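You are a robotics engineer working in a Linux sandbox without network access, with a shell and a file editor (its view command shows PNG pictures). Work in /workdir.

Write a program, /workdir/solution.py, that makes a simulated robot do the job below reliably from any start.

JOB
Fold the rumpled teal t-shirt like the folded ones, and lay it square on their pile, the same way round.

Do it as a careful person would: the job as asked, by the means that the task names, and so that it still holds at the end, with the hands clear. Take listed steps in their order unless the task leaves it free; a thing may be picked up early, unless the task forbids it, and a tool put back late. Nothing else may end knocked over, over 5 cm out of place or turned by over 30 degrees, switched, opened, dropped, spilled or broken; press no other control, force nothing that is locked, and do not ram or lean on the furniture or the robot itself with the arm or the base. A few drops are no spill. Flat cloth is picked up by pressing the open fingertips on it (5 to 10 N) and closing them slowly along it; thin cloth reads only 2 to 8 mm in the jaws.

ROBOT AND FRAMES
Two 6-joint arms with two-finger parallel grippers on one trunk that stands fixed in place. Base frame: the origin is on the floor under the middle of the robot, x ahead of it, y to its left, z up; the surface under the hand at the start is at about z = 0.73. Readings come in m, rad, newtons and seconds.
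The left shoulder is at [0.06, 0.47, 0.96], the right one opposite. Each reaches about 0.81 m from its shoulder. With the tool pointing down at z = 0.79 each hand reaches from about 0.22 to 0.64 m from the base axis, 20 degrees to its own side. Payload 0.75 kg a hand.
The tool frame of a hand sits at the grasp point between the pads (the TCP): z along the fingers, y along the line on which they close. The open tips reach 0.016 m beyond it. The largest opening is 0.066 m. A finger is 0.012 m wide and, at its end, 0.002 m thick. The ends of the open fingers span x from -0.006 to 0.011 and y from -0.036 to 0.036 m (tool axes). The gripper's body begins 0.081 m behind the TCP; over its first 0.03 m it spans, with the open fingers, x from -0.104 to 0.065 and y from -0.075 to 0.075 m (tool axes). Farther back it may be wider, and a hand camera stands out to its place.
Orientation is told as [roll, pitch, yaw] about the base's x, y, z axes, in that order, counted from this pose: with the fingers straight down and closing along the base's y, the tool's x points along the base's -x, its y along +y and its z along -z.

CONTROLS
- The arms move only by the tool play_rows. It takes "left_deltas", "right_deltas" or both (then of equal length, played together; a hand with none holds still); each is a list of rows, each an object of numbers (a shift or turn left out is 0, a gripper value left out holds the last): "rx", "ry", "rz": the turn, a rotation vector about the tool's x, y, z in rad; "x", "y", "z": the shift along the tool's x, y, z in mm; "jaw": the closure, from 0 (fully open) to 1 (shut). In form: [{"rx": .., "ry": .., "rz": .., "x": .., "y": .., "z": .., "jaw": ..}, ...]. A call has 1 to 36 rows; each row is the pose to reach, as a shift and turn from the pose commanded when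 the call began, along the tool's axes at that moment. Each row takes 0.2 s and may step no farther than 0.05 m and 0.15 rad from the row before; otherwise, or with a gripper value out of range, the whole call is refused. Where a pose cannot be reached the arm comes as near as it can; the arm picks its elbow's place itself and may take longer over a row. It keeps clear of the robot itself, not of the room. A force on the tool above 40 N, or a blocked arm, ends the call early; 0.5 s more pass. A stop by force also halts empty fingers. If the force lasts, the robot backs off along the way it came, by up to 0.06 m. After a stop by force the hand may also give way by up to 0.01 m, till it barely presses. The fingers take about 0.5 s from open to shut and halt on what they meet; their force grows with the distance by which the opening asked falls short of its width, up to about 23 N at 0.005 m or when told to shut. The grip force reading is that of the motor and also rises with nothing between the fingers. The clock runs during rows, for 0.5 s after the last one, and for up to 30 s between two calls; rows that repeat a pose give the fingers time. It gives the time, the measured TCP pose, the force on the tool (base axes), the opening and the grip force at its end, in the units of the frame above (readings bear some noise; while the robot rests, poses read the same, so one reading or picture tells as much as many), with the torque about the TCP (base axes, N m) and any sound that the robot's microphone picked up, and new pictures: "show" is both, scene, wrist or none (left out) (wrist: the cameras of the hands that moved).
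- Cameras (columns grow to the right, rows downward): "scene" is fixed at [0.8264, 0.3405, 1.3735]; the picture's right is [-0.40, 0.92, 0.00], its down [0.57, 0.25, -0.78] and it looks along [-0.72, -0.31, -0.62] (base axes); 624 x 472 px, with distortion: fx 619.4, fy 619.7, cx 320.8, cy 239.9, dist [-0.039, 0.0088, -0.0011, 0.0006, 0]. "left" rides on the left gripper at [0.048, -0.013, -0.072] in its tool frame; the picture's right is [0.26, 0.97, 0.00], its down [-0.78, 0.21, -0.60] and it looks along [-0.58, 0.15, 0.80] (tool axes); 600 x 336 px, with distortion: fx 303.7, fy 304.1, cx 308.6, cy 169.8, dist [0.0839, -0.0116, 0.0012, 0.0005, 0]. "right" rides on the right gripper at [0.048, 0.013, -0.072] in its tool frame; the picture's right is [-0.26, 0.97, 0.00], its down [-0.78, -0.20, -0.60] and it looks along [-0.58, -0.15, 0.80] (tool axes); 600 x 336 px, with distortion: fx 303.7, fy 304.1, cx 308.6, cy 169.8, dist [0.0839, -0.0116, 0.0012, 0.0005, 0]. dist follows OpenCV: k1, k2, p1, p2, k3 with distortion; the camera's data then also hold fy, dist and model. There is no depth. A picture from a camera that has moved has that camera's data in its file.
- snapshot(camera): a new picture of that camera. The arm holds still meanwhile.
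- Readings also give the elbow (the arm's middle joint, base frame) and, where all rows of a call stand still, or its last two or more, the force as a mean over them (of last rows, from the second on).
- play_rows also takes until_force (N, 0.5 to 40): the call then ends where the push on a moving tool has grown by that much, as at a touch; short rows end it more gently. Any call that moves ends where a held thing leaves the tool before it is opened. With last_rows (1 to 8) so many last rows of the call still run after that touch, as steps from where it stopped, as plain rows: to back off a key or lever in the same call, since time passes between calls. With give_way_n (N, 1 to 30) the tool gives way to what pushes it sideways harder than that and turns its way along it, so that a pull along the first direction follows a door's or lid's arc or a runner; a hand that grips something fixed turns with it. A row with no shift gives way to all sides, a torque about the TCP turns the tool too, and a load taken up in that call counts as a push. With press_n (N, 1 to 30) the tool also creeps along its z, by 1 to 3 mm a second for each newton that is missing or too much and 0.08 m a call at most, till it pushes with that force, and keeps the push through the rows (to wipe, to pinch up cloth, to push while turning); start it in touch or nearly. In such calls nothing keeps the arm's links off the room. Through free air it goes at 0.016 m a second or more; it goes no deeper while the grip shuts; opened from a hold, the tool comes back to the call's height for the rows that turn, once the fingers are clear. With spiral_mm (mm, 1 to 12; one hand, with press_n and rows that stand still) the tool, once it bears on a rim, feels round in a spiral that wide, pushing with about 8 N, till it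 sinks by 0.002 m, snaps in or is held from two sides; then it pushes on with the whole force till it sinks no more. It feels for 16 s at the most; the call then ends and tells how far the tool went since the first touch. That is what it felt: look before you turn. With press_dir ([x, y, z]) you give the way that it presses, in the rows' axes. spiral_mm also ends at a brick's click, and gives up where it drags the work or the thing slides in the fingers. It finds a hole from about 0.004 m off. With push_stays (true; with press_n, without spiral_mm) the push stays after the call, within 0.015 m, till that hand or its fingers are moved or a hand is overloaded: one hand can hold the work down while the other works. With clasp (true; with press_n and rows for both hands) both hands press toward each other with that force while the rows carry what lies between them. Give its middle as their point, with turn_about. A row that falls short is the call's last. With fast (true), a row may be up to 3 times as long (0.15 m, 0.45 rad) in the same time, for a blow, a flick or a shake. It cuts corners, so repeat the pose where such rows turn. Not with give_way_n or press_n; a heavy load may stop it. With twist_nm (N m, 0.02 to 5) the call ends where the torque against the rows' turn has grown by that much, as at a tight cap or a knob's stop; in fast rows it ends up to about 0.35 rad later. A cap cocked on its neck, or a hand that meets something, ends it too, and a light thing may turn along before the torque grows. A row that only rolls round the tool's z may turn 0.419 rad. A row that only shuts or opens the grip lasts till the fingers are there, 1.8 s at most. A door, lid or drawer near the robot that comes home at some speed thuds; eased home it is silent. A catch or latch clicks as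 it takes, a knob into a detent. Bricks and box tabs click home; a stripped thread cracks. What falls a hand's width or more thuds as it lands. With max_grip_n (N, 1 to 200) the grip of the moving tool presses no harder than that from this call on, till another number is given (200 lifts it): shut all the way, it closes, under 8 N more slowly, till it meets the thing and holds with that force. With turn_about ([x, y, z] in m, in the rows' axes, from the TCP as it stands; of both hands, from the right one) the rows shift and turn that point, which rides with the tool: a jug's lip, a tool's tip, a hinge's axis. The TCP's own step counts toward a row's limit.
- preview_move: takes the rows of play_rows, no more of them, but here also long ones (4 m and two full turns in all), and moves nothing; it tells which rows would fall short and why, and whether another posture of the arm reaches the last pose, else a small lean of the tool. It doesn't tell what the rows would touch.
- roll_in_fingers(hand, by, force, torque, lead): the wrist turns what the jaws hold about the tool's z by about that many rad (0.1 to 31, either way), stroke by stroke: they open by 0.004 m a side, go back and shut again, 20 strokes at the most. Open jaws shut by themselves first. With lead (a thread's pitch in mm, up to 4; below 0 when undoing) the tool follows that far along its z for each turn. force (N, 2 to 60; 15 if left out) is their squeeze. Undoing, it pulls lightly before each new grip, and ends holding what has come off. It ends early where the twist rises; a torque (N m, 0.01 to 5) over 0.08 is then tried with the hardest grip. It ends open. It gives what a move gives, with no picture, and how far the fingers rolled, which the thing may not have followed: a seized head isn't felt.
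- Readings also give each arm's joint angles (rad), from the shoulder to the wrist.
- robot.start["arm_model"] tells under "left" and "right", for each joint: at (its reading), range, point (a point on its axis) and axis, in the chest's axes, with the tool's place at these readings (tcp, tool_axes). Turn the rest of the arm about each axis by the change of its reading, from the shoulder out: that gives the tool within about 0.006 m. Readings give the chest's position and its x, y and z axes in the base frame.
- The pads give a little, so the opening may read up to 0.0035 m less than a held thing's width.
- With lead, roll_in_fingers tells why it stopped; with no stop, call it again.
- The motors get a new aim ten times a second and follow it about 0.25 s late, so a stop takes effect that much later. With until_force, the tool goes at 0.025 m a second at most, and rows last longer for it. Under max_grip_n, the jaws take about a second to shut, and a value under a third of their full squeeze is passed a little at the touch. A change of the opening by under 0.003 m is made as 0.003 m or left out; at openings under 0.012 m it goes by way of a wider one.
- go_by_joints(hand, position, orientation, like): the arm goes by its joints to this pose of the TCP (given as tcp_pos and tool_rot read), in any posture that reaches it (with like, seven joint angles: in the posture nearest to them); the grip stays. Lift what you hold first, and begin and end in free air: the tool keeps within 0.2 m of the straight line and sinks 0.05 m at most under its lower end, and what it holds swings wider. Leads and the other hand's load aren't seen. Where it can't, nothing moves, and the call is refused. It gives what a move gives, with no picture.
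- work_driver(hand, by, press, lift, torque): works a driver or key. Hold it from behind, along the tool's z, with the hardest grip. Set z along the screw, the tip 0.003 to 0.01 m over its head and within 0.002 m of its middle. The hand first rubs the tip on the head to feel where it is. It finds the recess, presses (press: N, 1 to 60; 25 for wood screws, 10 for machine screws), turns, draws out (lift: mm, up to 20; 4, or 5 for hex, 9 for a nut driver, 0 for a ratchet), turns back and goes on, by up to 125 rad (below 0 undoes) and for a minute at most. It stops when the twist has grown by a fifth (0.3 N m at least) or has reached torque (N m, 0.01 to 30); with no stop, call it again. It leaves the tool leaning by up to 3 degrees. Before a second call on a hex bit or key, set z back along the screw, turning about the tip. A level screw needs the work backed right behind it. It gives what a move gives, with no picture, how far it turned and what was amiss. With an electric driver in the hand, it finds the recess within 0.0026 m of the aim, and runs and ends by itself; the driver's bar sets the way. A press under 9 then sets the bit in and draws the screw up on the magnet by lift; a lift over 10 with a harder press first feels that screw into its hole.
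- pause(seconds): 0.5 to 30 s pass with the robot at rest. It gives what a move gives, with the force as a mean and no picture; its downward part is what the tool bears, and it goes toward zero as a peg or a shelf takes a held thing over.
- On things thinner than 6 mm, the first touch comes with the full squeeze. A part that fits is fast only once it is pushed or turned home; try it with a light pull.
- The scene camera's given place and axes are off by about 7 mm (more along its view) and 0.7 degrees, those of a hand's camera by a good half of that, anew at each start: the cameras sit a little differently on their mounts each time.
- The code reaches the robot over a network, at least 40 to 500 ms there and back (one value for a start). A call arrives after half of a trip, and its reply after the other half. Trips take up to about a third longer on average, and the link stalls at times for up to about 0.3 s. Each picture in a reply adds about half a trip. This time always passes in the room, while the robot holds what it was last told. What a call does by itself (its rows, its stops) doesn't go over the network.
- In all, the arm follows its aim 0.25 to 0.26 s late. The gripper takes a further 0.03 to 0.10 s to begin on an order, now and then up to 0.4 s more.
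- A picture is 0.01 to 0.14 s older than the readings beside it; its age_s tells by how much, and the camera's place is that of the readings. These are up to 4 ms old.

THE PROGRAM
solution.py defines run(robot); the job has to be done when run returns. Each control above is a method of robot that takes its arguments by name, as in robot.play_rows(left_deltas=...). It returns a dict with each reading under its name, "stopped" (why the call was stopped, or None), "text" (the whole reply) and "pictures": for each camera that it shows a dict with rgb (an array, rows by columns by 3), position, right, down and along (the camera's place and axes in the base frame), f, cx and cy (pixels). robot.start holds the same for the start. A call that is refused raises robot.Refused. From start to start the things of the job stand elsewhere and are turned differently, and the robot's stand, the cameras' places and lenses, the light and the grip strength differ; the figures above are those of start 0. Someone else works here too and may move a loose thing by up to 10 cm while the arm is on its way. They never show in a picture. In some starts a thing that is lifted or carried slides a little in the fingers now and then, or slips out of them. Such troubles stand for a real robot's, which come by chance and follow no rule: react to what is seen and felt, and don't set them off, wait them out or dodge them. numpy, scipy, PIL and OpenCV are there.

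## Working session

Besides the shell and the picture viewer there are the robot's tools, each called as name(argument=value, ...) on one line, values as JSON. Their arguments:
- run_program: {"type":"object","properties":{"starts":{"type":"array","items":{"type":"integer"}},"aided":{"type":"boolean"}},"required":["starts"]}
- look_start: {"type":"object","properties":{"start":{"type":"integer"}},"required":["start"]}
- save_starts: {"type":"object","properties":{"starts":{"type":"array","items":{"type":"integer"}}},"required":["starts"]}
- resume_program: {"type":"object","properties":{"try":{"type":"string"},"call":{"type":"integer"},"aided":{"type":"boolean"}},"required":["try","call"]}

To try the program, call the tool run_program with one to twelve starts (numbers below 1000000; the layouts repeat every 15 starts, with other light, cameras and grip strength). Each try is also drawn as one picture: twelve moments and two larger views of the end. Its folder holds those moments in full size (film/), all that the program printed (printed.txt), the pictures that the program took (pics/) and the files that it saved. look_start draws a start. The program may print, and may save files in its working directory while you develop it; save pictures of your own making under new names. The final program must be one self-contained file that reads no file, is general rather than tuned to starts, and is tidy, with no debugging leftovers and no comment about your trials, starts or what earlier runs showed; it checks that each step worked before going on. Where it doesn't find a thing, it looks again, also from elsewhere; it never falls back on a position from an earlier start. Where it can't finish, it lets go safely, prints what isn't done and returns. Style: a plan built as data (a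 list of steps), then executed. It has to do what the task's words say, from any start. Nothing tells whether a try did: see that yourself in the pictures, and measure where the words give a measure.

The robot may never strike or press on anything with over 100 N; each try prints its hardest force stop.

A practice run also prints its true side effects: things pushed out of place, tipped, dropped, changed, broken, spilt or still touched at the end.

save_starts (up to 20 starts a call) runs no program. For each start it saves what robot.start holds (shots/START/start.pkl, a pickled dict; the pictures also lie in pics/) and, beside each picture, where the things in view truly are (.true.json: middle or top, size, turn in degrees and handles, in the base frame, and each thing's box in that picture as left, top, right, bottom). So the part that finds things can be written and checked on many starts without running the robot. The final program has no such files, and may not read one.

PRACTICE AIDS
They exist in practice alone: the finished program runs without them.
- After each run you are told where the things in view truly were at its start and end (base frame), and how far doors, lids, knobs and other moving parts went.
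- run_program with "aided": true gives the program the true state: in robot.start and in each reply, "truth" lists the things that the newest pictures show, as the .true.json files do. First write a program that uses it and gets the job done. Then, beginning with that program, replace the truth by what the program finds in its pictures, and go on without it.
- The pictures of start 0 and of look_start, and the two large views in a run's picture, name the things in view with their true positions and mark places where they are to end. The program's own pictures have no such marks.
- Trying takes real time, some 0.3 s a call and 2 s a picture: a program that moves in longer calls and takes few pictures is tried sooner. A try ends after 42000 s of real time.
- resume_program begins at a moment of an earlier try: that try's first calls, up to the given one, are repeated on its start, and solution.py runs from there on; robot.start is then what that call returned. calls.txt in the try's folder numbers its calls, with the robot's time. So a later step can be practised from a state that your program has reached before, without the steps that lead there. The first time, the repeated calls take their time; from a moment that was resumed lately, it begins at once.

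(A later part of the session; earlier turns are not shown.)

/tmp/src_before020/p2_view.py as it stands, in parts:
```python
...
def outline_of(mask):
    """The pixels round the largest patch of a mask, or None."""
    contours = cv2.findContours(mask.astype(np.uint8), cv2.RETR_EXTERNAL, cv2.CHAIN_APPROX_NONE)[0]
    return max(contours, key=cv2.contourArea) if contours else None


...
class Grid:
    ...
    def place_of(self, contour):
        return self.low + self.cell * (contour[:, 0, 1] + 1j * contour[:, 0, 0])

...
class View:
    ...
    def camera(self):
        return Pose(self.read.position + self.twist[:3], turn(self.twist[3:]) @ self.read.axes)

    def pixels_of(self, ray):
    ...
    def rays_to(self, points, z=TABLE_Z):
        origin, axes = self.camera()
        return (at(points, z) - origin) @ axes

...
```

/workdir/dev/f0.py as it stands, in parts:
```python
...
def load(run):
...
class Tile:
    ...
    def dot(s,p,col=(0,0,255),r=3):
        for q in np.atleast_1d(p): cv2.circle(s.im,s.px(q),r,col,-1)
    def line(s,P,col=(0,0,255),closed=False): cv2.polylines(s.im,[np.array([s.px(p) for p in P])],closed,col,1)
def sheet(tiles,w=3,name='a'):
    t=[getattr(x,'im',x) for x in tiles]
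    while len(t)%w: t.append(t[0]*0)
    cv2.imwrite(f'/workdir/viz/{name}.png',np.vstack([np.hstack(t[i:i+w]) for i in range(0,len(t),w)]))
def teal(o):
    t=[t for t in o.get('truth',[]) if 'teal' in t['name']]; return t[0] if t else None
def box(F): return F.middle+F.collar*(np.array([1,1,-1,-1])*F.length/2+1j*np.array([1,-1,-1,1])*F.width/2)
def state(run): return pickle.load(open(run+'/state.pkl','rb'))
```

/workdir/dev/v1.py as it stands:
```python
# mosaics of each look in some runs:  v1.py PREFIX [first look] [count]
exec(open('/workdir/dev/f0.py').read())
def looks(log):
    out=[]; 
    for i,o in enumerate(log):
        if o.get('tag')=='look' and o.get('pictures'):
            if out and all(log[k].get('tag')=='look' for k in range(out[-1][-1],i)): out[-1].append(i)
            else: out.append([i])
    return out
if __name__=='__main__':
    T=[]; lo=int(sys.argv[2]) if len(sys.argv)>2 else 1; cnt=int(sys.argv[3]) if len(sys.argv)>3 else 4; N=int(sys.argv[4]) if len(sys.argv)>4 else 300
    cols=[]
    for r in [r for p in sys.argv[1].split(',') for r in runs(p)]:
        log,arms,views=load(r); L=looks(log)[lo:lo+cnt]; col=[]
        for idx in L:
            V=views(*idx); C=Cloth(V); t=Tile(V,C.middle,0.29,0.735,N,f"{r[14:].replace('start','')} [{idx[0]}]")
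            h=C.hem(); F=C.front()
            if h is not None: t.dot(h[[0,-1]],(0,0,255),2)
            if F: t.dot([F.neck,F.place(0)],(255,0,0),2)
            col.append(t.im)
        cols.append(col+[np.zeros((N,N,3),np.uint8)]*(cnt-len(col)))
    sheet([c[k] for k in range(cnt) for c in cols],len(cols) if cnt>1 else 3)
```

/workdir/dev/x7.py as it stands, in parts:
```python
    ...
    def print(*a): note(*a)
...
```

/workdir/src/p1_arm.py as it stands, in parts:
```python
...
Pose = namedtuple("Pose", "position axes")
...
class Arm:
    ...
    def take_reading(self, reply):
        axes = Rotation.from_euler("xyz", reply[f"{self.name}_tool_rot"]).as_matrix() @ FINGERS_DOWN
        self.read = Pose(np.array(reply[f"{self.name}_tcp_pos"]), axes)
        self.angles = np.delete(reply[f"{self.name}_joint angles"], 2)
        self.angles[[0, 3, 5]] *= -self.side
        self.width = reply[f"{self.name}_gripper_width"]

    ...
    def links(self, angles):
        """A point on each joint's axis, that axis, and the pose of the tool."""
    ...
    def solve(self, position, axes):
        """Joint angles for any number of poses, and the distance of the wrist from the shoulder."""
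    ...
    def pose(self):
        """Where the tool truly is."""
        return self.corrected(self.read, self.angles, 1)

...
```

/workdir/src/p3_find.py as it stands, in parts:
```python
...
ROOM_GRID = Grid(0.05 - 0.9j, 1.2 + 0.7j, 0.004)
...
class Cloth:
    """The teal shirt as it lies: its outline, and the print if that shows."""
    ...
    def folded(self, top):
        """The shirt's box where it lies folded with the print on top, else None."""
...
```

View /workdir/viz/a.png

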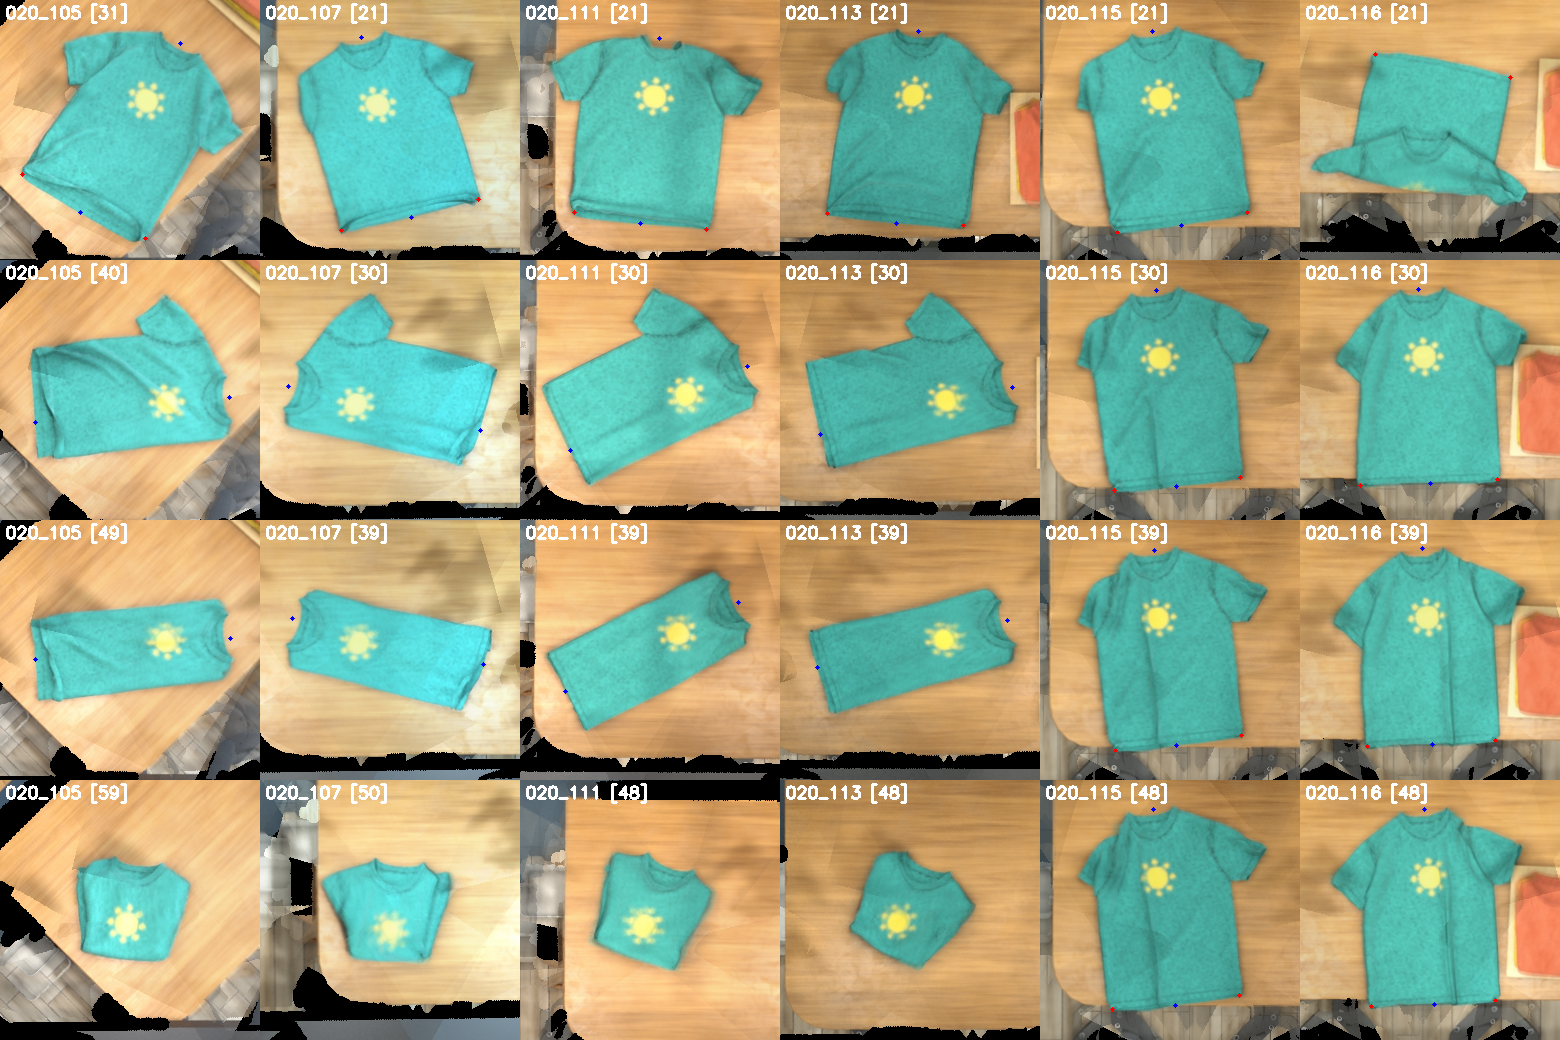

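```bash
cd /workdir; sed -n '108,113p;148,152p' runs/020_start105/trace.txt | cut -c1-900; ls runs/020_start105/film | head -20; grep -n "^\[9[6-9]\]\|^ *9[6-9]" runs/020_start105/calls.txt | cut -c1-200
```

```text
##     grip [0.0049]
[74] string_out n=18 t=267.5 real=3413 l:[0.271 0.036 1.27 ] e=[  5.715  -5.544 -18.265] F=[10.3, -12.1, 10.5] w=0.0043
[75] string_out n=18 t=271.6 real=3530 l:[0.567 0.435 0.768] e=[-40.691 -63.651  70.755] F=[-6.0, -0.6, -1.1] w=0.0041 stopped:stopped in row 17 (left hand): the force on the tool passed its limit at 59 N (the readings are from after the stop); the commanded pose is now the measured one stops so far:1, the hardest at 59 N stopped in row 17 (left hand):the force on the tool passed its limit at 59 N (the readings are from after the stop); the commanded pose is now the measured one
[76] string_out n=3 t=272.7 real=3563 l:[0.567 0.435 0.768] e=[-46.36  -71.436  53.294] F=[15.1, -0.7, -4.2] w=0.0041 stopped:stopped in row 3 (left hand): the force on the tool passed its limit at 47 N (the readings are from after the stop); the commanded pose is now the measured one stops so far:2, the hardest at 59 N stopped in row 3 (left hand):the force on the tool passed its limit at 47 N (the readings are from after the stop); the commanded pose is now the measured one
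##     held [0.0041]
[77] string_out n=6 t=274.8 real=3602 l:[0.53  0.376 0.961] e=[ -5.164  -2.57  -62.43 ] F=[5.8, -0.1, 3.0] w=0.0302 stopped:stopped in row 6 (left hand): the force on the tool passed its limit at 40 N (the readings are from after the stop); the commanded pose is now the measured one stops so far:3, the hardest at 59 N stopped in row 6 (left hand):the force on the tool passed its limit at 40 N (the readings are from after the stop); the commanded pose is now the measured one
##     grip [0.0047]
[97] string_out n=19 t=335.4 real=3943 l:[0.271 0.036 1.27 ] e=[  2.035  -2.099 -12.739] F=[8.6, -9.1, 7.0] w=0.0045 stops so far:4, the hardest at 59 N
[98] string_out n=18 t=339.4 real=4037 l:[0.567 0.435 0.768] e=[-48.07  -64.906  70.681] F=[17.3, -0.1, -4.8] w=0.0045 stopped:stopped in row 17 (left hand): the force on the tool passed its limit at 141 N (the readings are from after the stop); the commanded pose is now the measured one stops so far:5, the hardest at 141 N stopped in row 17 (left hand):the force on the tool passed its limit at 141 N (the readings are from after the stop); the commanded pose is now the measured one
[99] string_out n=3 t=340.4 real=4065 l:[0.567 0.435 0.768] e=[-50.16  -67.236  55.894] F=[13.0, -0.7, -2.1] w=0.0045 stopped:stopped in row 3 (left hand): the force on the tool passed its limit at 47 N (the readings are from after the stop); the commanded pose is now the measured one stops so far:6, the hardest at 141 N stopped in row 3 (left hand):the force on the tool passed its limit at 47 N (the readings are from after the stop); the commanded pose is now the measured one
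##     held [0.0045]
00_0s.png
01_30s.png
02_55s.png
03_81s.png
04_123s.png
05_156s.png
06_197s.png
07_259s.png
08_326s.png
09_389s.png
10_488s.png
11_577s.png
96:96 330.9 s play_rows
97:97 335.4 s play_rows
98:98 339.4 s play_rows
99:99 340.4 s play_rows
```

```bash
cd /workdir; cat > /tmp/a.py <<'E'
exec(open('/workdir/dev/f0.py').read())
log,arms,views=load('/workdir/runs/020_start105')
for i in (75,76,77,83,98,147,153,171,173):
    o=log[i]; a=arms[0]; a.take_reading(o); P,H,T=a.links(a.angles)
    g=o['goal']['left']; q,d=a.solve(*g); Pg=a.links(q)[0]
    print(i,'tcp',a.read.position,'z-axis',a.read.axes[:,2],'x-axis',a.read.axes[:,0],'q',a.angles,'elbow',o['left_elbow'],'wrist',P[4].round(3),'| goal q',q,round(d,3))
V=views(1,2,3)
log0,arms0,views0=load('/workdir/runs/011_start105'); V=views0(*range(1,14))
t=Tile(V,0.55+0.1j,0.75,0.73,750,'105'); t.dot(np.array([0.52+0.37j,0.06+0.47j]))
cv2.imwrite('/workdir/viz/b.png',t.im)
f=cv2.imread('/workdir/runs/020_start105/film/08_326s.png'); print(f.shape)
f=cv2.resize(f,None,fx=750/f.shape[0],fy=750/f.shape[0]); cv2.imwrite('/workdir/viz/a.png',np.hstack([t.im,f]))
E
python /tmp/a.py
```

```text
75 tcp [0.526 0.368 0.831] z-axis [-0.314 -0.473 -0.823] x-axis [-0.788  0.614 -0.052] q [-0.014  0.806  1.208 -0.499  1.494  0.798] elbow [0.3179, 0.4659, 1.1242] wrist [0.589 0.463 0.996] | goal q [ 0.098  1.115  0.815 -0.436  1.632  0.794] 0.577
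76 tcp [0.528 0.363 0.821] z-axis [-0.349 -0.479 -0.805] x-axis [-0.79   0.613 -0.023] q [-0.021  0.862  1.15  -0.508  1.532  0.775] elbow [0.3268, 0.4652, 1.1099] wrist [0.598 0.459 0.982] | goal q [ 0.098  1.115  0.815 -0.436  1.632  0.794] 0.577
77 tcp [0.531 0.372 0.899] z-axis [-0.428 -0.483 -0.764] x-axis [-0.787  0.615  0.052] q [-0.002  0.843  0.941 -0.524  1.829  0.63 ] elbow [0.3238, 0.47, 1.1148] wrist [0.617 0.469 1.052] | goal q [ 0.     0.741  0.898 -0.519  1.902  0.567] 0.569
83 tcp [0.521 0.371 0.817] z-axis [-0.05  -0.126 -0.991] x-axis [-0.688 -0.715  0.126] q [-0.154  0.613  1.508 -0.152  1.058 -0.885] elbow [0.279, 0.4361, 1.171] wrist [0.531 0.397 1.014] | goal q [-0.149  0.68   1.518 -0.146  1.032 -0.904] 0.478
98 tcp [0.523 0.368 0.827] z-axis [-0.317 -0.47  -0.824] x-axis [-0.796  0.604 -0.038] q [-0.014  0.806  1.227 -0.497  1.484  0.789] elbow [0.318, 0.4659, 1.125] wrist [0.586 0.463 0.991] | goal q [ 0.098  1.115  0.815 -0.436  1.632  0.794] 0.577
147 tcp [0.491 0.436 0.822] z-axis [ 0.026 -0.156 -0.987] x-axis [-0.258 -0.955  0.144] q [-0.005  0.466  1.758 -0.201  0.899 -1.194] elbow [0.2479, 0.469, 1.201] wrist [0.486 0.468 1.019] | goal q [-0.009  0.563  1.747 -0.191  0.874 -1.224] 0.433
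153 tcp [0.506 0.434 0.821] z-axis [ 0.07  -0.145 -0.987] x-axis [-0.221 -0.967  0.127] q [-0.016  0.483  1.731 -0.192  0.862 -1.246] elbow [0.2519, 0.467, 1.198] wrist [0.492 0.463 1.018] | goal q [-0.012  0.562  1.75  -0.192  0.873 -1.223] 0.432
171 tcp [0.529 0.367 0.824] z-axis [-0.232 -0.543 -0.807] x-axis [-0.763  0.616 -0.195] q [ 0.01   0.778  1.302 -0.581  1.382  0.958] elbow [0.313, 0.4731, 1.1318] wrist [0.575 0.475 0.986] | goal q [ 0.13   1.028  1.    -0.52   1.478  0.952] 0.558
173 tcp [0.525 0.365 0.879] z-axis [-0.376 -0.55  -0.746] x-axis [-0.775  0.628 -0.072] q [ 0.009  0.801  1.101 -0.581  1.689  0.784] elbow [0.3172, 0.4722, 1.1259] wrist [0.601 0.475 1.028] | goal q [ 0.026  0.669  1.048 -0.57   1.76   0.721] 0.552
(400, 640, 3)
```

View /workdir/viz/a.png

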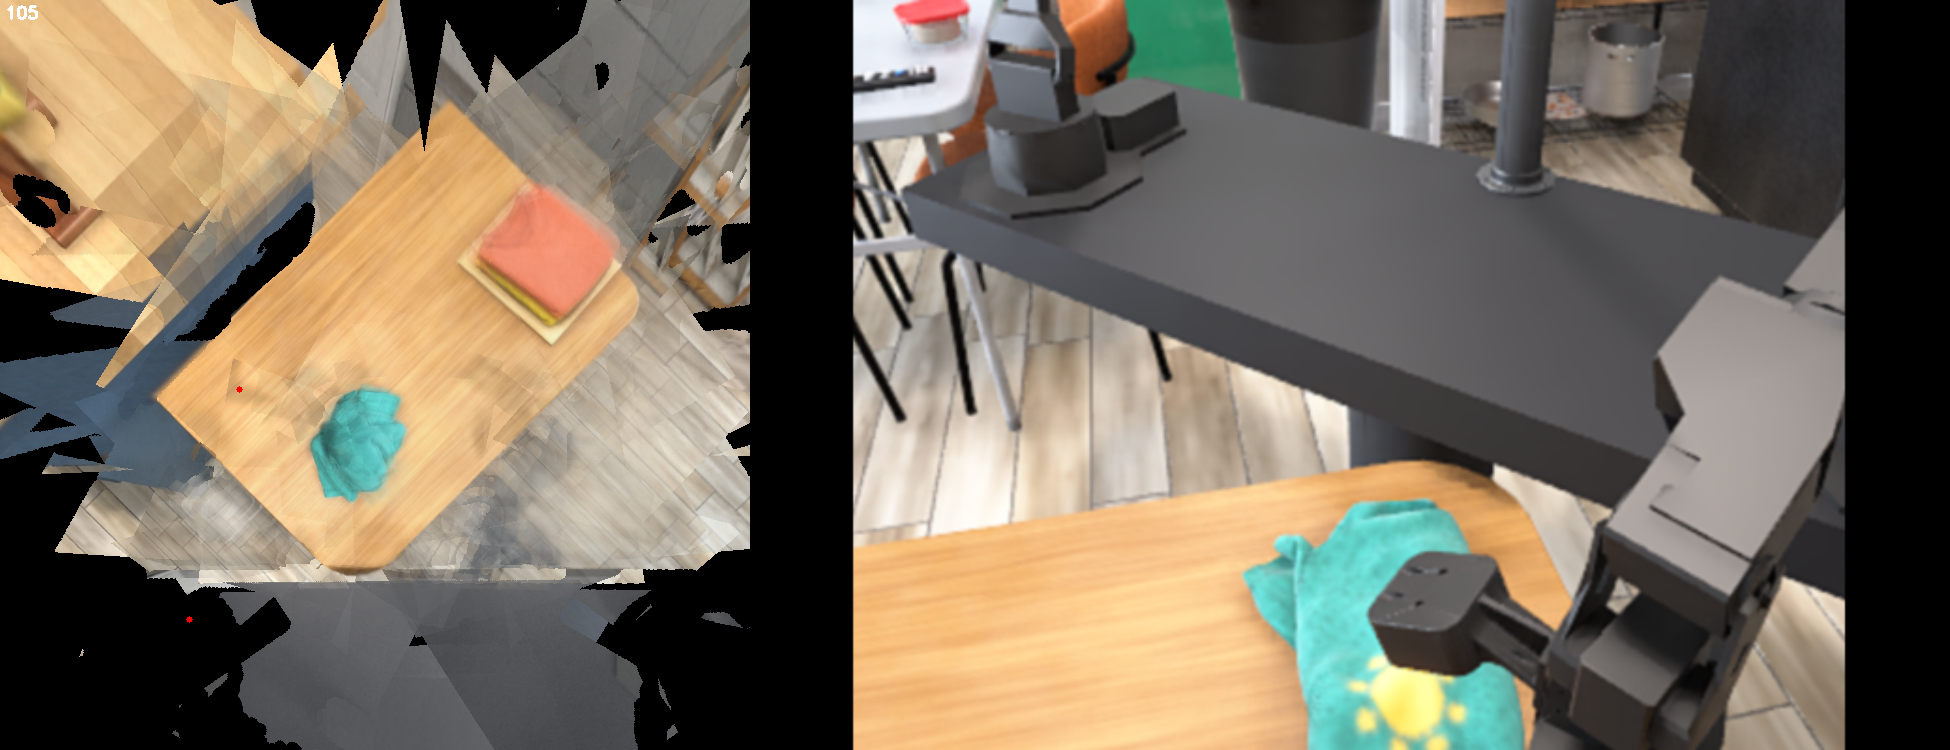

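```bash
cd /workdir; cat > /tmp/a.py <<'E'
exec(open('/workdir/dev/f0.py').read())
T=[]
for s,c in (('105',0.75+0.35j),('111',0.85+0.0j)):
    log0,arms0,views0=load('/workdir/runs/011_start'+s); V=views0(*range(1,14)); S=state('/workdir/runs/011_start'+s)
    for z in (0.85,0.9,0.95,1.0):
        W=[v for v in V if v.camera().position[2]>1.15]
        t=Tile(W,c,0.4,z,400,f'{s} z={z}'); t.line(ROOM_GRID.place_of(outline_of(S['table']>0)),(0,0,255),True); T.append(t)
sheet(T,4)
log,arms,views=load('/workdir/runs/020_start105')
ims=[log[i]['pictures']['left']['rgb'][...,::-1] for i in (83,147)]+[log[i]['pictures']['right']['rgb'][...,::-1] for i in (83,)]
cv2.imwrite('/workdir/viz/a.png',np.vstack([cv2.imread('/workdir/viz/a.png'),cv2.resize(np.hstack(ims),(1600,299))]))
E
python /tmp/a.py
```

```text
(no output)
```

View /workdir/viz/a.png

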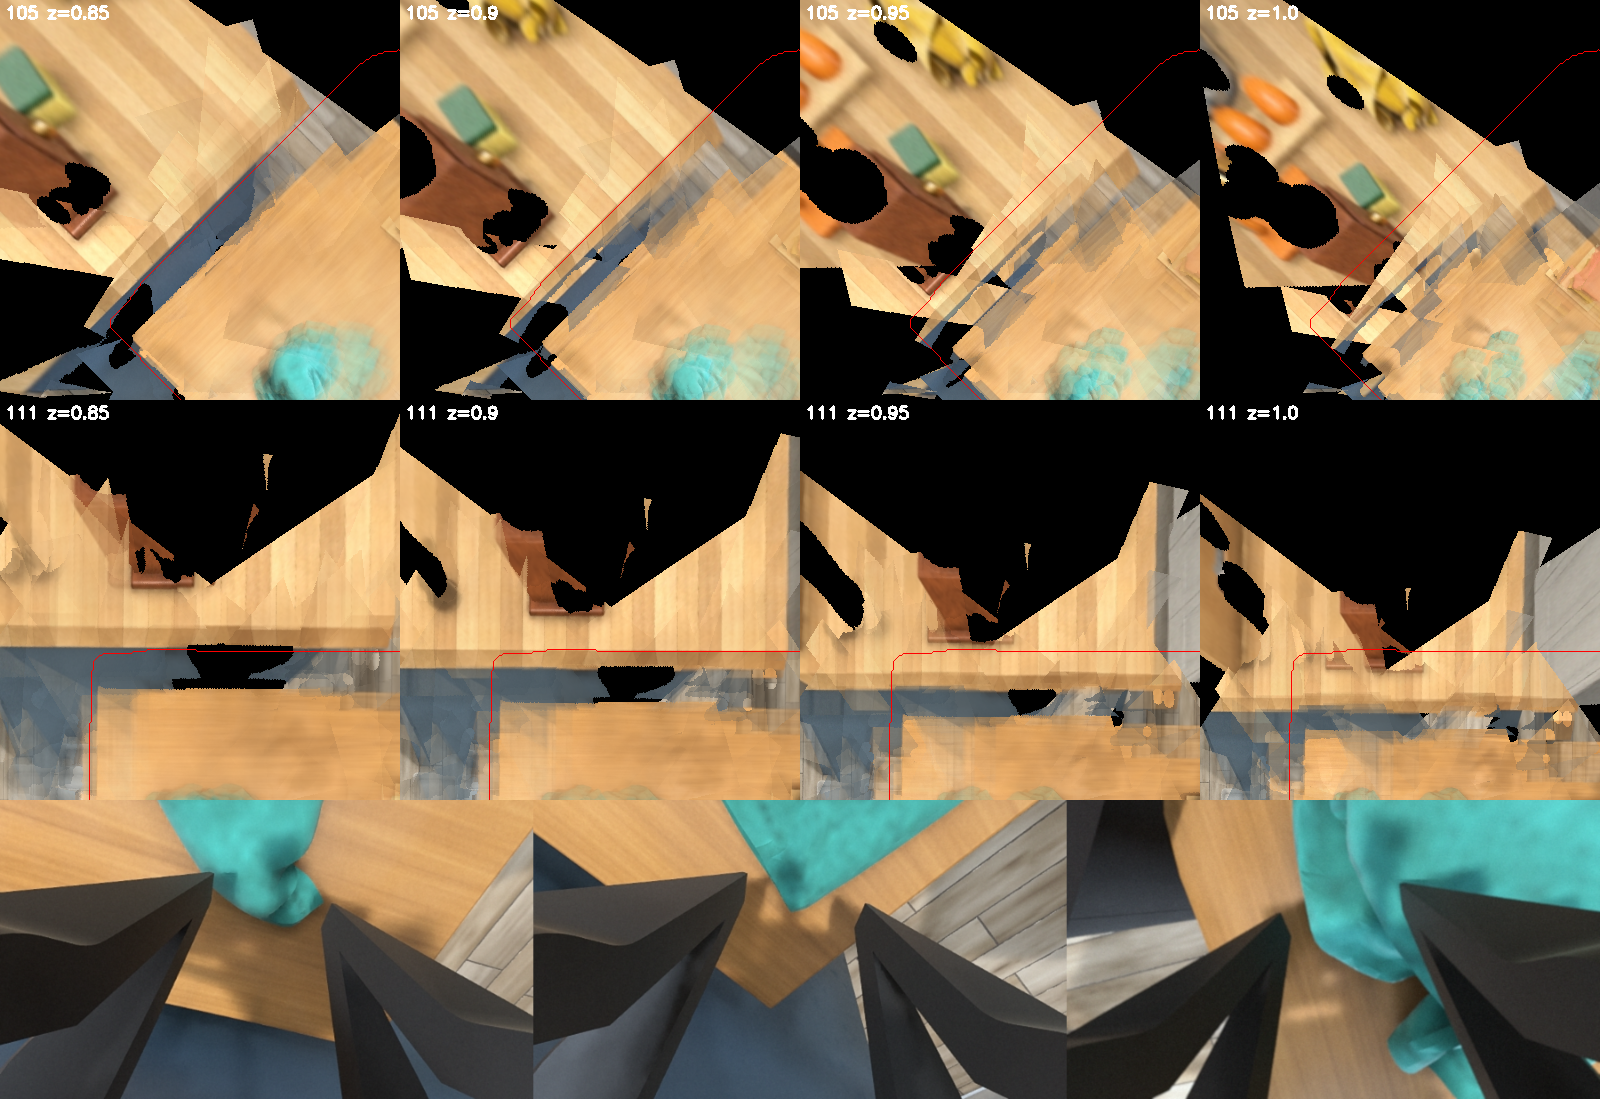

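```bash
cd /workdir; cat > /tmp/a.py <<'E'
exec(open('/workdir/dev/f0.py').read())
T=[];W=[]
for s,i in (('105',59),('107',50),('111',48),('113',48)):
    log,arms,views=load('/workdir/runs/020_start'+s); V=views(i,i+1,i+2); C=Cloth(V,0.75); P=C.folded(0.75)
    tr=[teal(log[k]) for k in (i,i+1,i+2) if teal(log[k])][-1]; print(s,tr)
    t=Tile(V,C.middle,0.17,0.755,400,s); t.line(box(P),(0,0,255),True)
    t.dot(np.array([complex(*c[:2]) for c in tr['own_corners']]),(255,0,0)); t.dot(np.array([complex(*c[:2]) for c in tr['corners']]),(0,255,255)); T.append(t)
    v=max(V,key=lambda v:v.teal.sum()); px=v.pixels_of(v.rays_to(np.array([C.middle]),0.75))[0]
    W.append(cv2.resize(cv2.getRectSubPix(np.ascontiguousarray(v.rgb[...,::-1]),(200,200),tuple(px)),(400,400),interpolation=cv2.INTER_CUBIC))
    for o in log[::-1]:
        f=[t for t in o.get('truth',[]) if 'orange' in t['name']]
        if f: print(f[0]); break
sheet(T+W,4)
E
python /tmp/a.py; for s in 105 107 111 113; do ls runs/020_start$s/film | tr '\n' ' '; grep 'halve n' runs/020_start$s/trace.txt | cut -d' ' -f1-4 | tr '\n' ' '; echo; done
```

```text
105 {'name': 'small teal t-shirt', 'centre': [0.411, 0.206, 0.742], 'corners': [[0.307, 0.124, 0.739], [0.473, 0.069, 0.744], [0.509, 0.318, 0.74], [0.328, 0.313, 0.746]], 'top_z': 0.766, 'own_corners': [[0.508, 0.266, 0.741], [0.477, 0.095, 0.738], [0.456, 0.174, 0.735], [0.457, 0.228, 0.741]], 'lies_open': 0.32, 'neck': [0.514, 0.185, 0.733]}
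{'name': 'folded orange t-shirt', 'centre': [0.772, -0.237, 0.769], 'size': [0.189, 0.229, 0.021], 'yaw': -40.0, 'tilt': 0, 'foot_top_z': [0.759, 0.78]}
107 {'name': 'small teal t-shirt', 'centre': [0.381, 0.068, 0.743], 'corners': [[0.287, -0.028, 0.744], [0.469, -0.074, 0.746], [0.453, 0.212, 0.739], [0.291, 0.151, 0.738]], 'top_z': 0.771, 'own_corners': [[0.436, 0.185, 0.732], [0.469, -0.074, 0.746], [0.409, 0.069, 0.741], [0.464, 0.145, 0.738]], 'lies_open': 0.34, 'neck': [0.486, 0.04, 0.733]}
{'name': 'folded orange t-shirt', 'centre': [0.37, -0.51, 0.769], 'size': [0.189, 0.229, 0.021], 'yaw': -89.0, 'tilt': 0, 'foot_top_z': [0.759, 0.78]}
111 {'name': 'small teal t-shirt', 'centre': [0.484, 0.034, 0.743], 'corners': [[0.36, -0.029, 0.748], [0.527, -0.108, 0.749], [0.614, 0.105, 0.75], [0.424, 0.156, 0.74]], 'top_z': 0.768, 'own_corners': [[0.593, 0.076, 0.741], [0.542, -0.08, 0.747], [0.528, 0.013, 0.735], [0.526, 0.063, 0.742]], 'lies_open': 0.33, 'neck': [0.586, -0.011, 0.732]}
{'name': 'folded orange t-shirt', 'centre': [0.381, -0.511, 0.769], 'size': [0.189, 0.229, 0.021], 'yaw': -91.0, 'tilt': 0, 'foot_top_z': [0.759, 0.78]}
113 {'name': 'small teal t-shirt', 'centre': [0.438, 0.144, 0.743], 'corners': [[0.318, 0.118, 0.757], [0.454, -0.002, 0.748], [0.564, 0.214, 0.735], [0.397, 0.272, 0.749]], 'top_z': 0.773, 'own_corners': [[0.564, 0.151, 0.74], [0.444, 0.026, 0.733], [0.466, 0.103, 0.739], [0.471, 0.125, 0.735]], 'lies_open': 0.31, 'neck': [0.538, 0.106, 0.735]}
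{'name': 'folded orange t-shirt', 'centre': [0.355, -0.306, 0.769], 'size': [0.189, 0.229, 0.021], 'yaw': -81.0, 'tilt': 0, 'foot_top_z': [0.759, 0.78]}
00_0s.png 01_30s.png 02_55s.png 03_81s.png 04_123s.png 05_156s.png 06_197s.png 07_259s.png 08_326s.png 09_389s.png 10_488s.png 11_577s.png [52] halve n=17 t=185.6 [53] halve n=4 t=187.2 [54] halve n=5 t=193.9 [55] halve n=5 t=197.2 [56] halve n=24 t=202.7 [57] halve n=10 t=205.3 [58] halve n=6 t=209.0 
00_0s.png 01_19s.png 02_53s.png 03_74s.png 04_110s.png 05_137s.png 06_182s.png 07_229s.png 08_278s.png 09_328s.png 10_417s.png 11_489s.png [42] halve n=18 t=162.9 [43] halve n=4 t=164.7 [44] halve n=5 t=171.9 [45] halve n=5 t=178.6 [46] halve n=5 t=181.9 [47] halve n=19 t=186.8 [48] halve n=9 t=189.5 [49] halve n=6 t=196.4 
00_0s.png 01_27s.png 02_53s.png 03_89s.png 04_112s.png 05_142s.png 06_168s.png 07_217s.png 08_269s.png 09_336s.png 10_399s.png 11_483s.png [42] halve n=18 t=141.8 [43] halve n=4 t=143.2 [44] halve n=5 t=149.8 [45] halve n=16 t=153.7 [46] halve n=9 t=156.2 [47] halve n=6 t=158.4 
00_0s.png 01_26s.png 02_62s.png 03_93s.png 04_124s.png 05_156s.png 06_194s.png 07_247s.png 08_311s.png 09_372s.png 10_466s.png 11_576s.png [42] halve n=16 t=156.1 [43] halve n=4 t=157.7 [44] halve n=5 t=164.8 [45] halve n=14 t=168.5 [46] halve n=9 t=171.2 [47] halve n=6 t=174.0 
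```

View /workdir/viz/a.png

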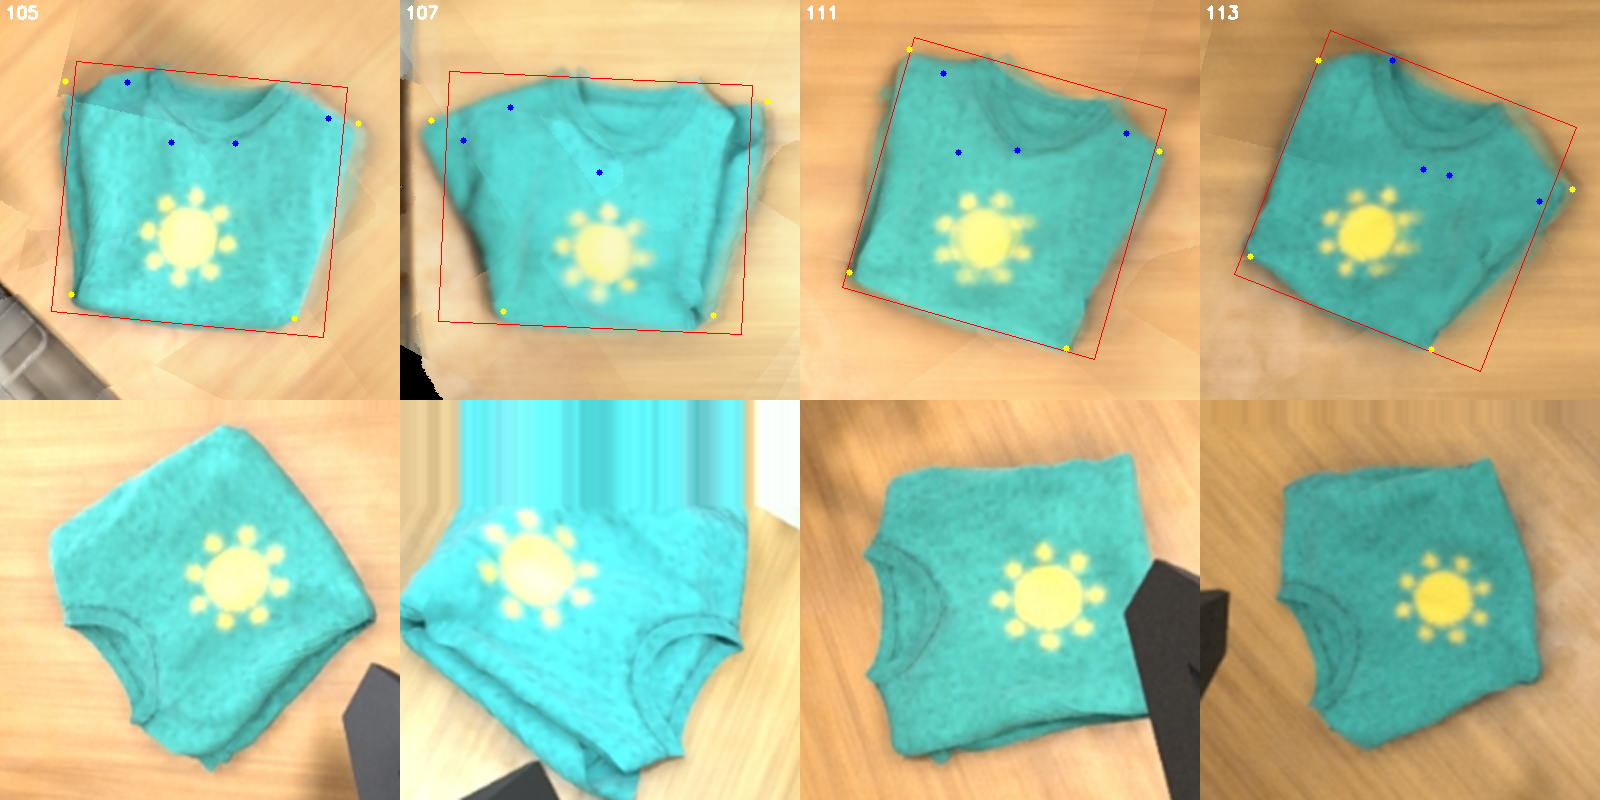

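```bash
cd /workdir; cat > /tmp/a.py <<'E'
exec(open('/workdir/dev/f0.py').read())
for s,idx in (('115',(25,26,27,28)),('116',(34,35,36,37,80,81,82)),('107',(43,44,45,46))):
    log,arms,views=load('/workdir/runs/020_start'+s)
    for i in idx:
        o=log[i]
        for a in arms:
            a.take_reading(o); g=Pose(*o['goal'][a.name]); p=a.pose(); q,d=a.solve(*g)
            print(s,i,a.name[0],'goal tip',(g.position+0.016*g.axes[:,2]).round(3),'miss',(1000*(p.position-g.position)).round(0),'z',g.axes[:,2].round(2),'yz %.2f/%.2f'%(g.axes[2,1],p.axes[2,1]),'q1 %.2f/%.2f q4 %.2f d %.3f'%(q[1],a.angles[1],q[4],d),'Fz',o[a.name+'_ft_force'][2],'w',a.width,[k[:25] for k in o if k.startswith(a.name+' hand')])
E
python /tmp/a.py | cut -c1-210; python dev/v1.py 020_start105,020_start107,020_start111,020_start113,020_start116 6 6 230
```

```text
115 25 l goal tip [0.659 0.154 0.77 ] miss [-2.  2. -1.] z [ 0.56 -0.08 -0.83] yz -0.00/-0.01 q1 1.03/1.02 q4 0.65 d 0.564 Fz 4.3 w 0.0469 []
115 25 r goal tip [0.288 0.097 0.765] miss [-1. -0.  0.] z [-0.    0.15 -0.99] yz 0.15/0.16 q1 1.06/1.06 q4 1.18 d 0.582 Fz 3.2 w 0.0472 []
115 26 l goal tip [0.659 0.154 0.727] miss [ 5. -1. 10.] z [ 0.56 -0.08 -0.83] yz -0.00/-0.01 q1 1.11/1.11 q4 0.59 d 0.566 Fz 10.7 w 0.0038 []
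115 26 r goal tip [0.288 0.097 0.722] miss [ 2.  4. 11.] z [-0.    0.15 -0.99] yz 0.15/0.17 q1 1.14/1.12 q4 1.11 d 0.582 Fz 12.8 w 0.0 []
115 27 l goal tip [0.659 0.154 0.727] miss [ 5. -1. 10.] z [ 0.56 -0.08 -0.83] yz -0.00/-0.01 q1 1.11/1.11 q4 0.59 d 0.566 Fz 11.0 w 0.0038 []
115 27 r goal tip [0.288 0.097 0.718] miss [ 4.  5. 15.] z [-0.    0.15 -0.99] yz 0.15/0.18 q1 1.15/1.12 q4 1.10 d 0.582 Fz 16.4 w 0.0 []
115 28 l goal tip [0.659 0.154 0.727] miss [ 5. -1. 10.] z [ 0.56 -0.08 -0.83] yz -0.00/-0.01 q1 1.11/1.11 q4 0.59 d 0.566 Fz 11.4 w 0.0038 []
115 28 r goal tip [0.288 0.097 0.714] miss [ 5.  7. 19.] z [-0.    0.15 -0.99] yz 0.15/0.18 q1 1.16/1.13 q4 1.10 d 0.583 Fz 16.8 w 0.0 []
116 34 l goal tip [ 0.282 -0.109  0.766] miss [ 3. -1. -6.] z [-0.09 -0.19 -0.98] yz -0.15/-0.14 q1 1.11/1.15 q4 1.22 d 0.589 Fz 2.2 w 0.0468 []
116 34 r goal tip [ 0.664 -0.086  0.77 ] miss [-3. -2. -3.] z [ 0.64  0.24 -0.73] yz -0.00/0.00 q1 1.10/1.09 q4 0.48 d 0.573 Fz 4.7 w 0.0451 []
116 35 l goal tip [ 0.282 -0.109  0.723] miss [ 0. -1.  9.] z [-0.09 -0.19 -0.98] yz -0.15/-0.15 q1 1.19/1.17 q4 1.15 d 0.589 Fz 8.4 w 0.0 []
116 35 r goal tip [ 0.664 -0.086  0.727] miss [ 5.  5. 11.] z [ 0.64  0.24 -0.73] yz -0.00/0.01 q1 1.20/1.19 q4 0.43 d 0.577 Fz 9.0 w 0.0029 []
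116 36 l goal tip [ 0.282 -0.109  0.719] miss [ 0. -2. 13.] z [-0.09 -0.19 -0.98] yz -0.15/-0.16 q1 1.19/1.17 q4 1.15 d 0.590 Fz 11.0 w 0.0 []
116 36 r goal tip [ 0.664 -0.086  0.727] miss [ 5.  5. 11.] z [ 0.64  0.24 -0.73] yz -0.00/0.01 q1 1.20/1.19 q4 0.43 d 0.577 Fz 8.2 w 0.0029 []
116 37 l goal tip [ 0.282 -0.109  0.715] miss [ 0. -3. 17.] z [-0.09 -0.19 -0.98] yz -0.15/-0.17 q1 1.20/1.17 q4 1.14 d 0.590 Fz 15.0 w 0.0 []
116 37 r goal tip [ 0.664 -0.086  0.727] miss [ 5.  5. 11.] z [ 0.64  0.24 -0.73] yz -0.00/0.01 q1 1.20/1.19 q4 0.43 d 0.577 Fz 8.2 w 0.0029 []
116 80 l goal tip [ 0.289 -0.139  0.723] miss [ 3. -4. 11.] z [ 0.06 -0.32 -0.94] yz -0.29/-0.30 q1 1.15/1.14 q4 0.91 d 0.582 Fz 12.6 w 0.0024 []
116 80 r goal tip [ 0.663 -0.131  0.727] miss [ 2.  5. 10.] z [ 0.54  0.18 -0.83] yz 0.00/0.02 q1 1.15/1.13 q4 0.57 d 0.575 Fz 9.3 w 0.0043 []
116 81 l goal tip [0.646 0.288 1.08 ] miss [-7. -6. -5.] z [ 0.58  0.01 -0.82] yz 0.56/0.55 q1 0.54/0.52 q4 1.23 d 0.578 Fz -8.7 w 0.0024 []
116 81 r goal tip [ 0.687 -0.099  1.08 ] miss [ -3.   1. -13.] z [ 1.   -0.08 -0.06] yz 0.90/0.90 q1 0.86/0.84 q4 0.83 d 0.581 Fz -2.0 w 0.0043 []
116 82 l goal tip [0.318 0.253 0.75 ] miss [-3. -1.  1.] z [ 0.32  0.08 -0.94] yz 0.29/0.31 q1 0.36/0.35 q4 0.45 d 0.301 Fz 2.8 w 0.0024 []
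116 82 r goal tip [ 0.358 -0.133  0.75 ] miss [-0.  1. -7.] z [ 0.42 -0.45 -0.79] yz 0.24/0.26 q1 0.81/0.83 q4 1.19 d 0.482 Fz -1.5 w 0.0041 []
107 43 l goal tip [ 0.334 -0.058  0.768] miss [-0.  0.  0.] z [ 0.4  -0.16 -0.9 ] yz 0.00/-0.00 q1 0.86/0.84 q4 0.79 d 0.526 Fz 2.8 w 0.0544 []
107 43 r goal tip [ 0.489 -0.095  0.766] miss [ 0. -1. -2.] z [-0.13  0.08 -0.99] yz 0.00/0.00 q1 1.06/1.04 q4 1.37 d 0.581 Fz 3.8 w 0.0548 []
107 44 l goal tip [ 0.334 -0.058  0.725] miss [ 5. -5. 10.] z [ 0.4  -0.16 -0.9 ] yz 0.00/-0.01 q1 0.94/0.92 q4 0.72 d 0.528 Fz 12.3 w 0.0 []
107 44 r goal tip [ 0.489 -0.095  0.723] miss [ 3.  3. 11.] z [-0.13  0.08 -0.99] yz 0.00/0.02 q1 1.13/1.10 q4 1.30 d 0.582 Fz 12.4 w 0.0064 []
107 45 l goal tip [ 0.334 -0.058  0.721] miss [ 6. -6. 14.] z [ 0.4  -0.16 -0.9 ] yz 0.00/-0.01 q1 0.95/0.92 q4 0.72 d 0.528 Fz 13.4 w 0.0022 []
107 45 r goal tip [ 0.489 -0.095  0.723] miss [ 3.  3. 11.] z [-0.13  0.08 -0.99] yz 0.00/0.02 q1 1.13/1.10 q4 1.30 d 0.582 Fz 12.9 w 0.0064 []
107 46 l goal tip [ 0.334 -0.058  0.717] miss [ 8. -7. 17.] z [ 0.4  -0.16 -0.9 ] yz 0.00/-0.02 q1 0.96/0.92 q4 0.71 d 0.529 Fz 14.6 w 0.0018 []
107 46 r goal tip [ 0.489 -0.095  0.723] miss [ 3.  3. 10.] z [-0.13  0.08 -0.99] yz 0.00/0.02 q1 1.13/1.10 q4 1.30 d 0.582 Fz 12.9 w 0.0064 []
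```

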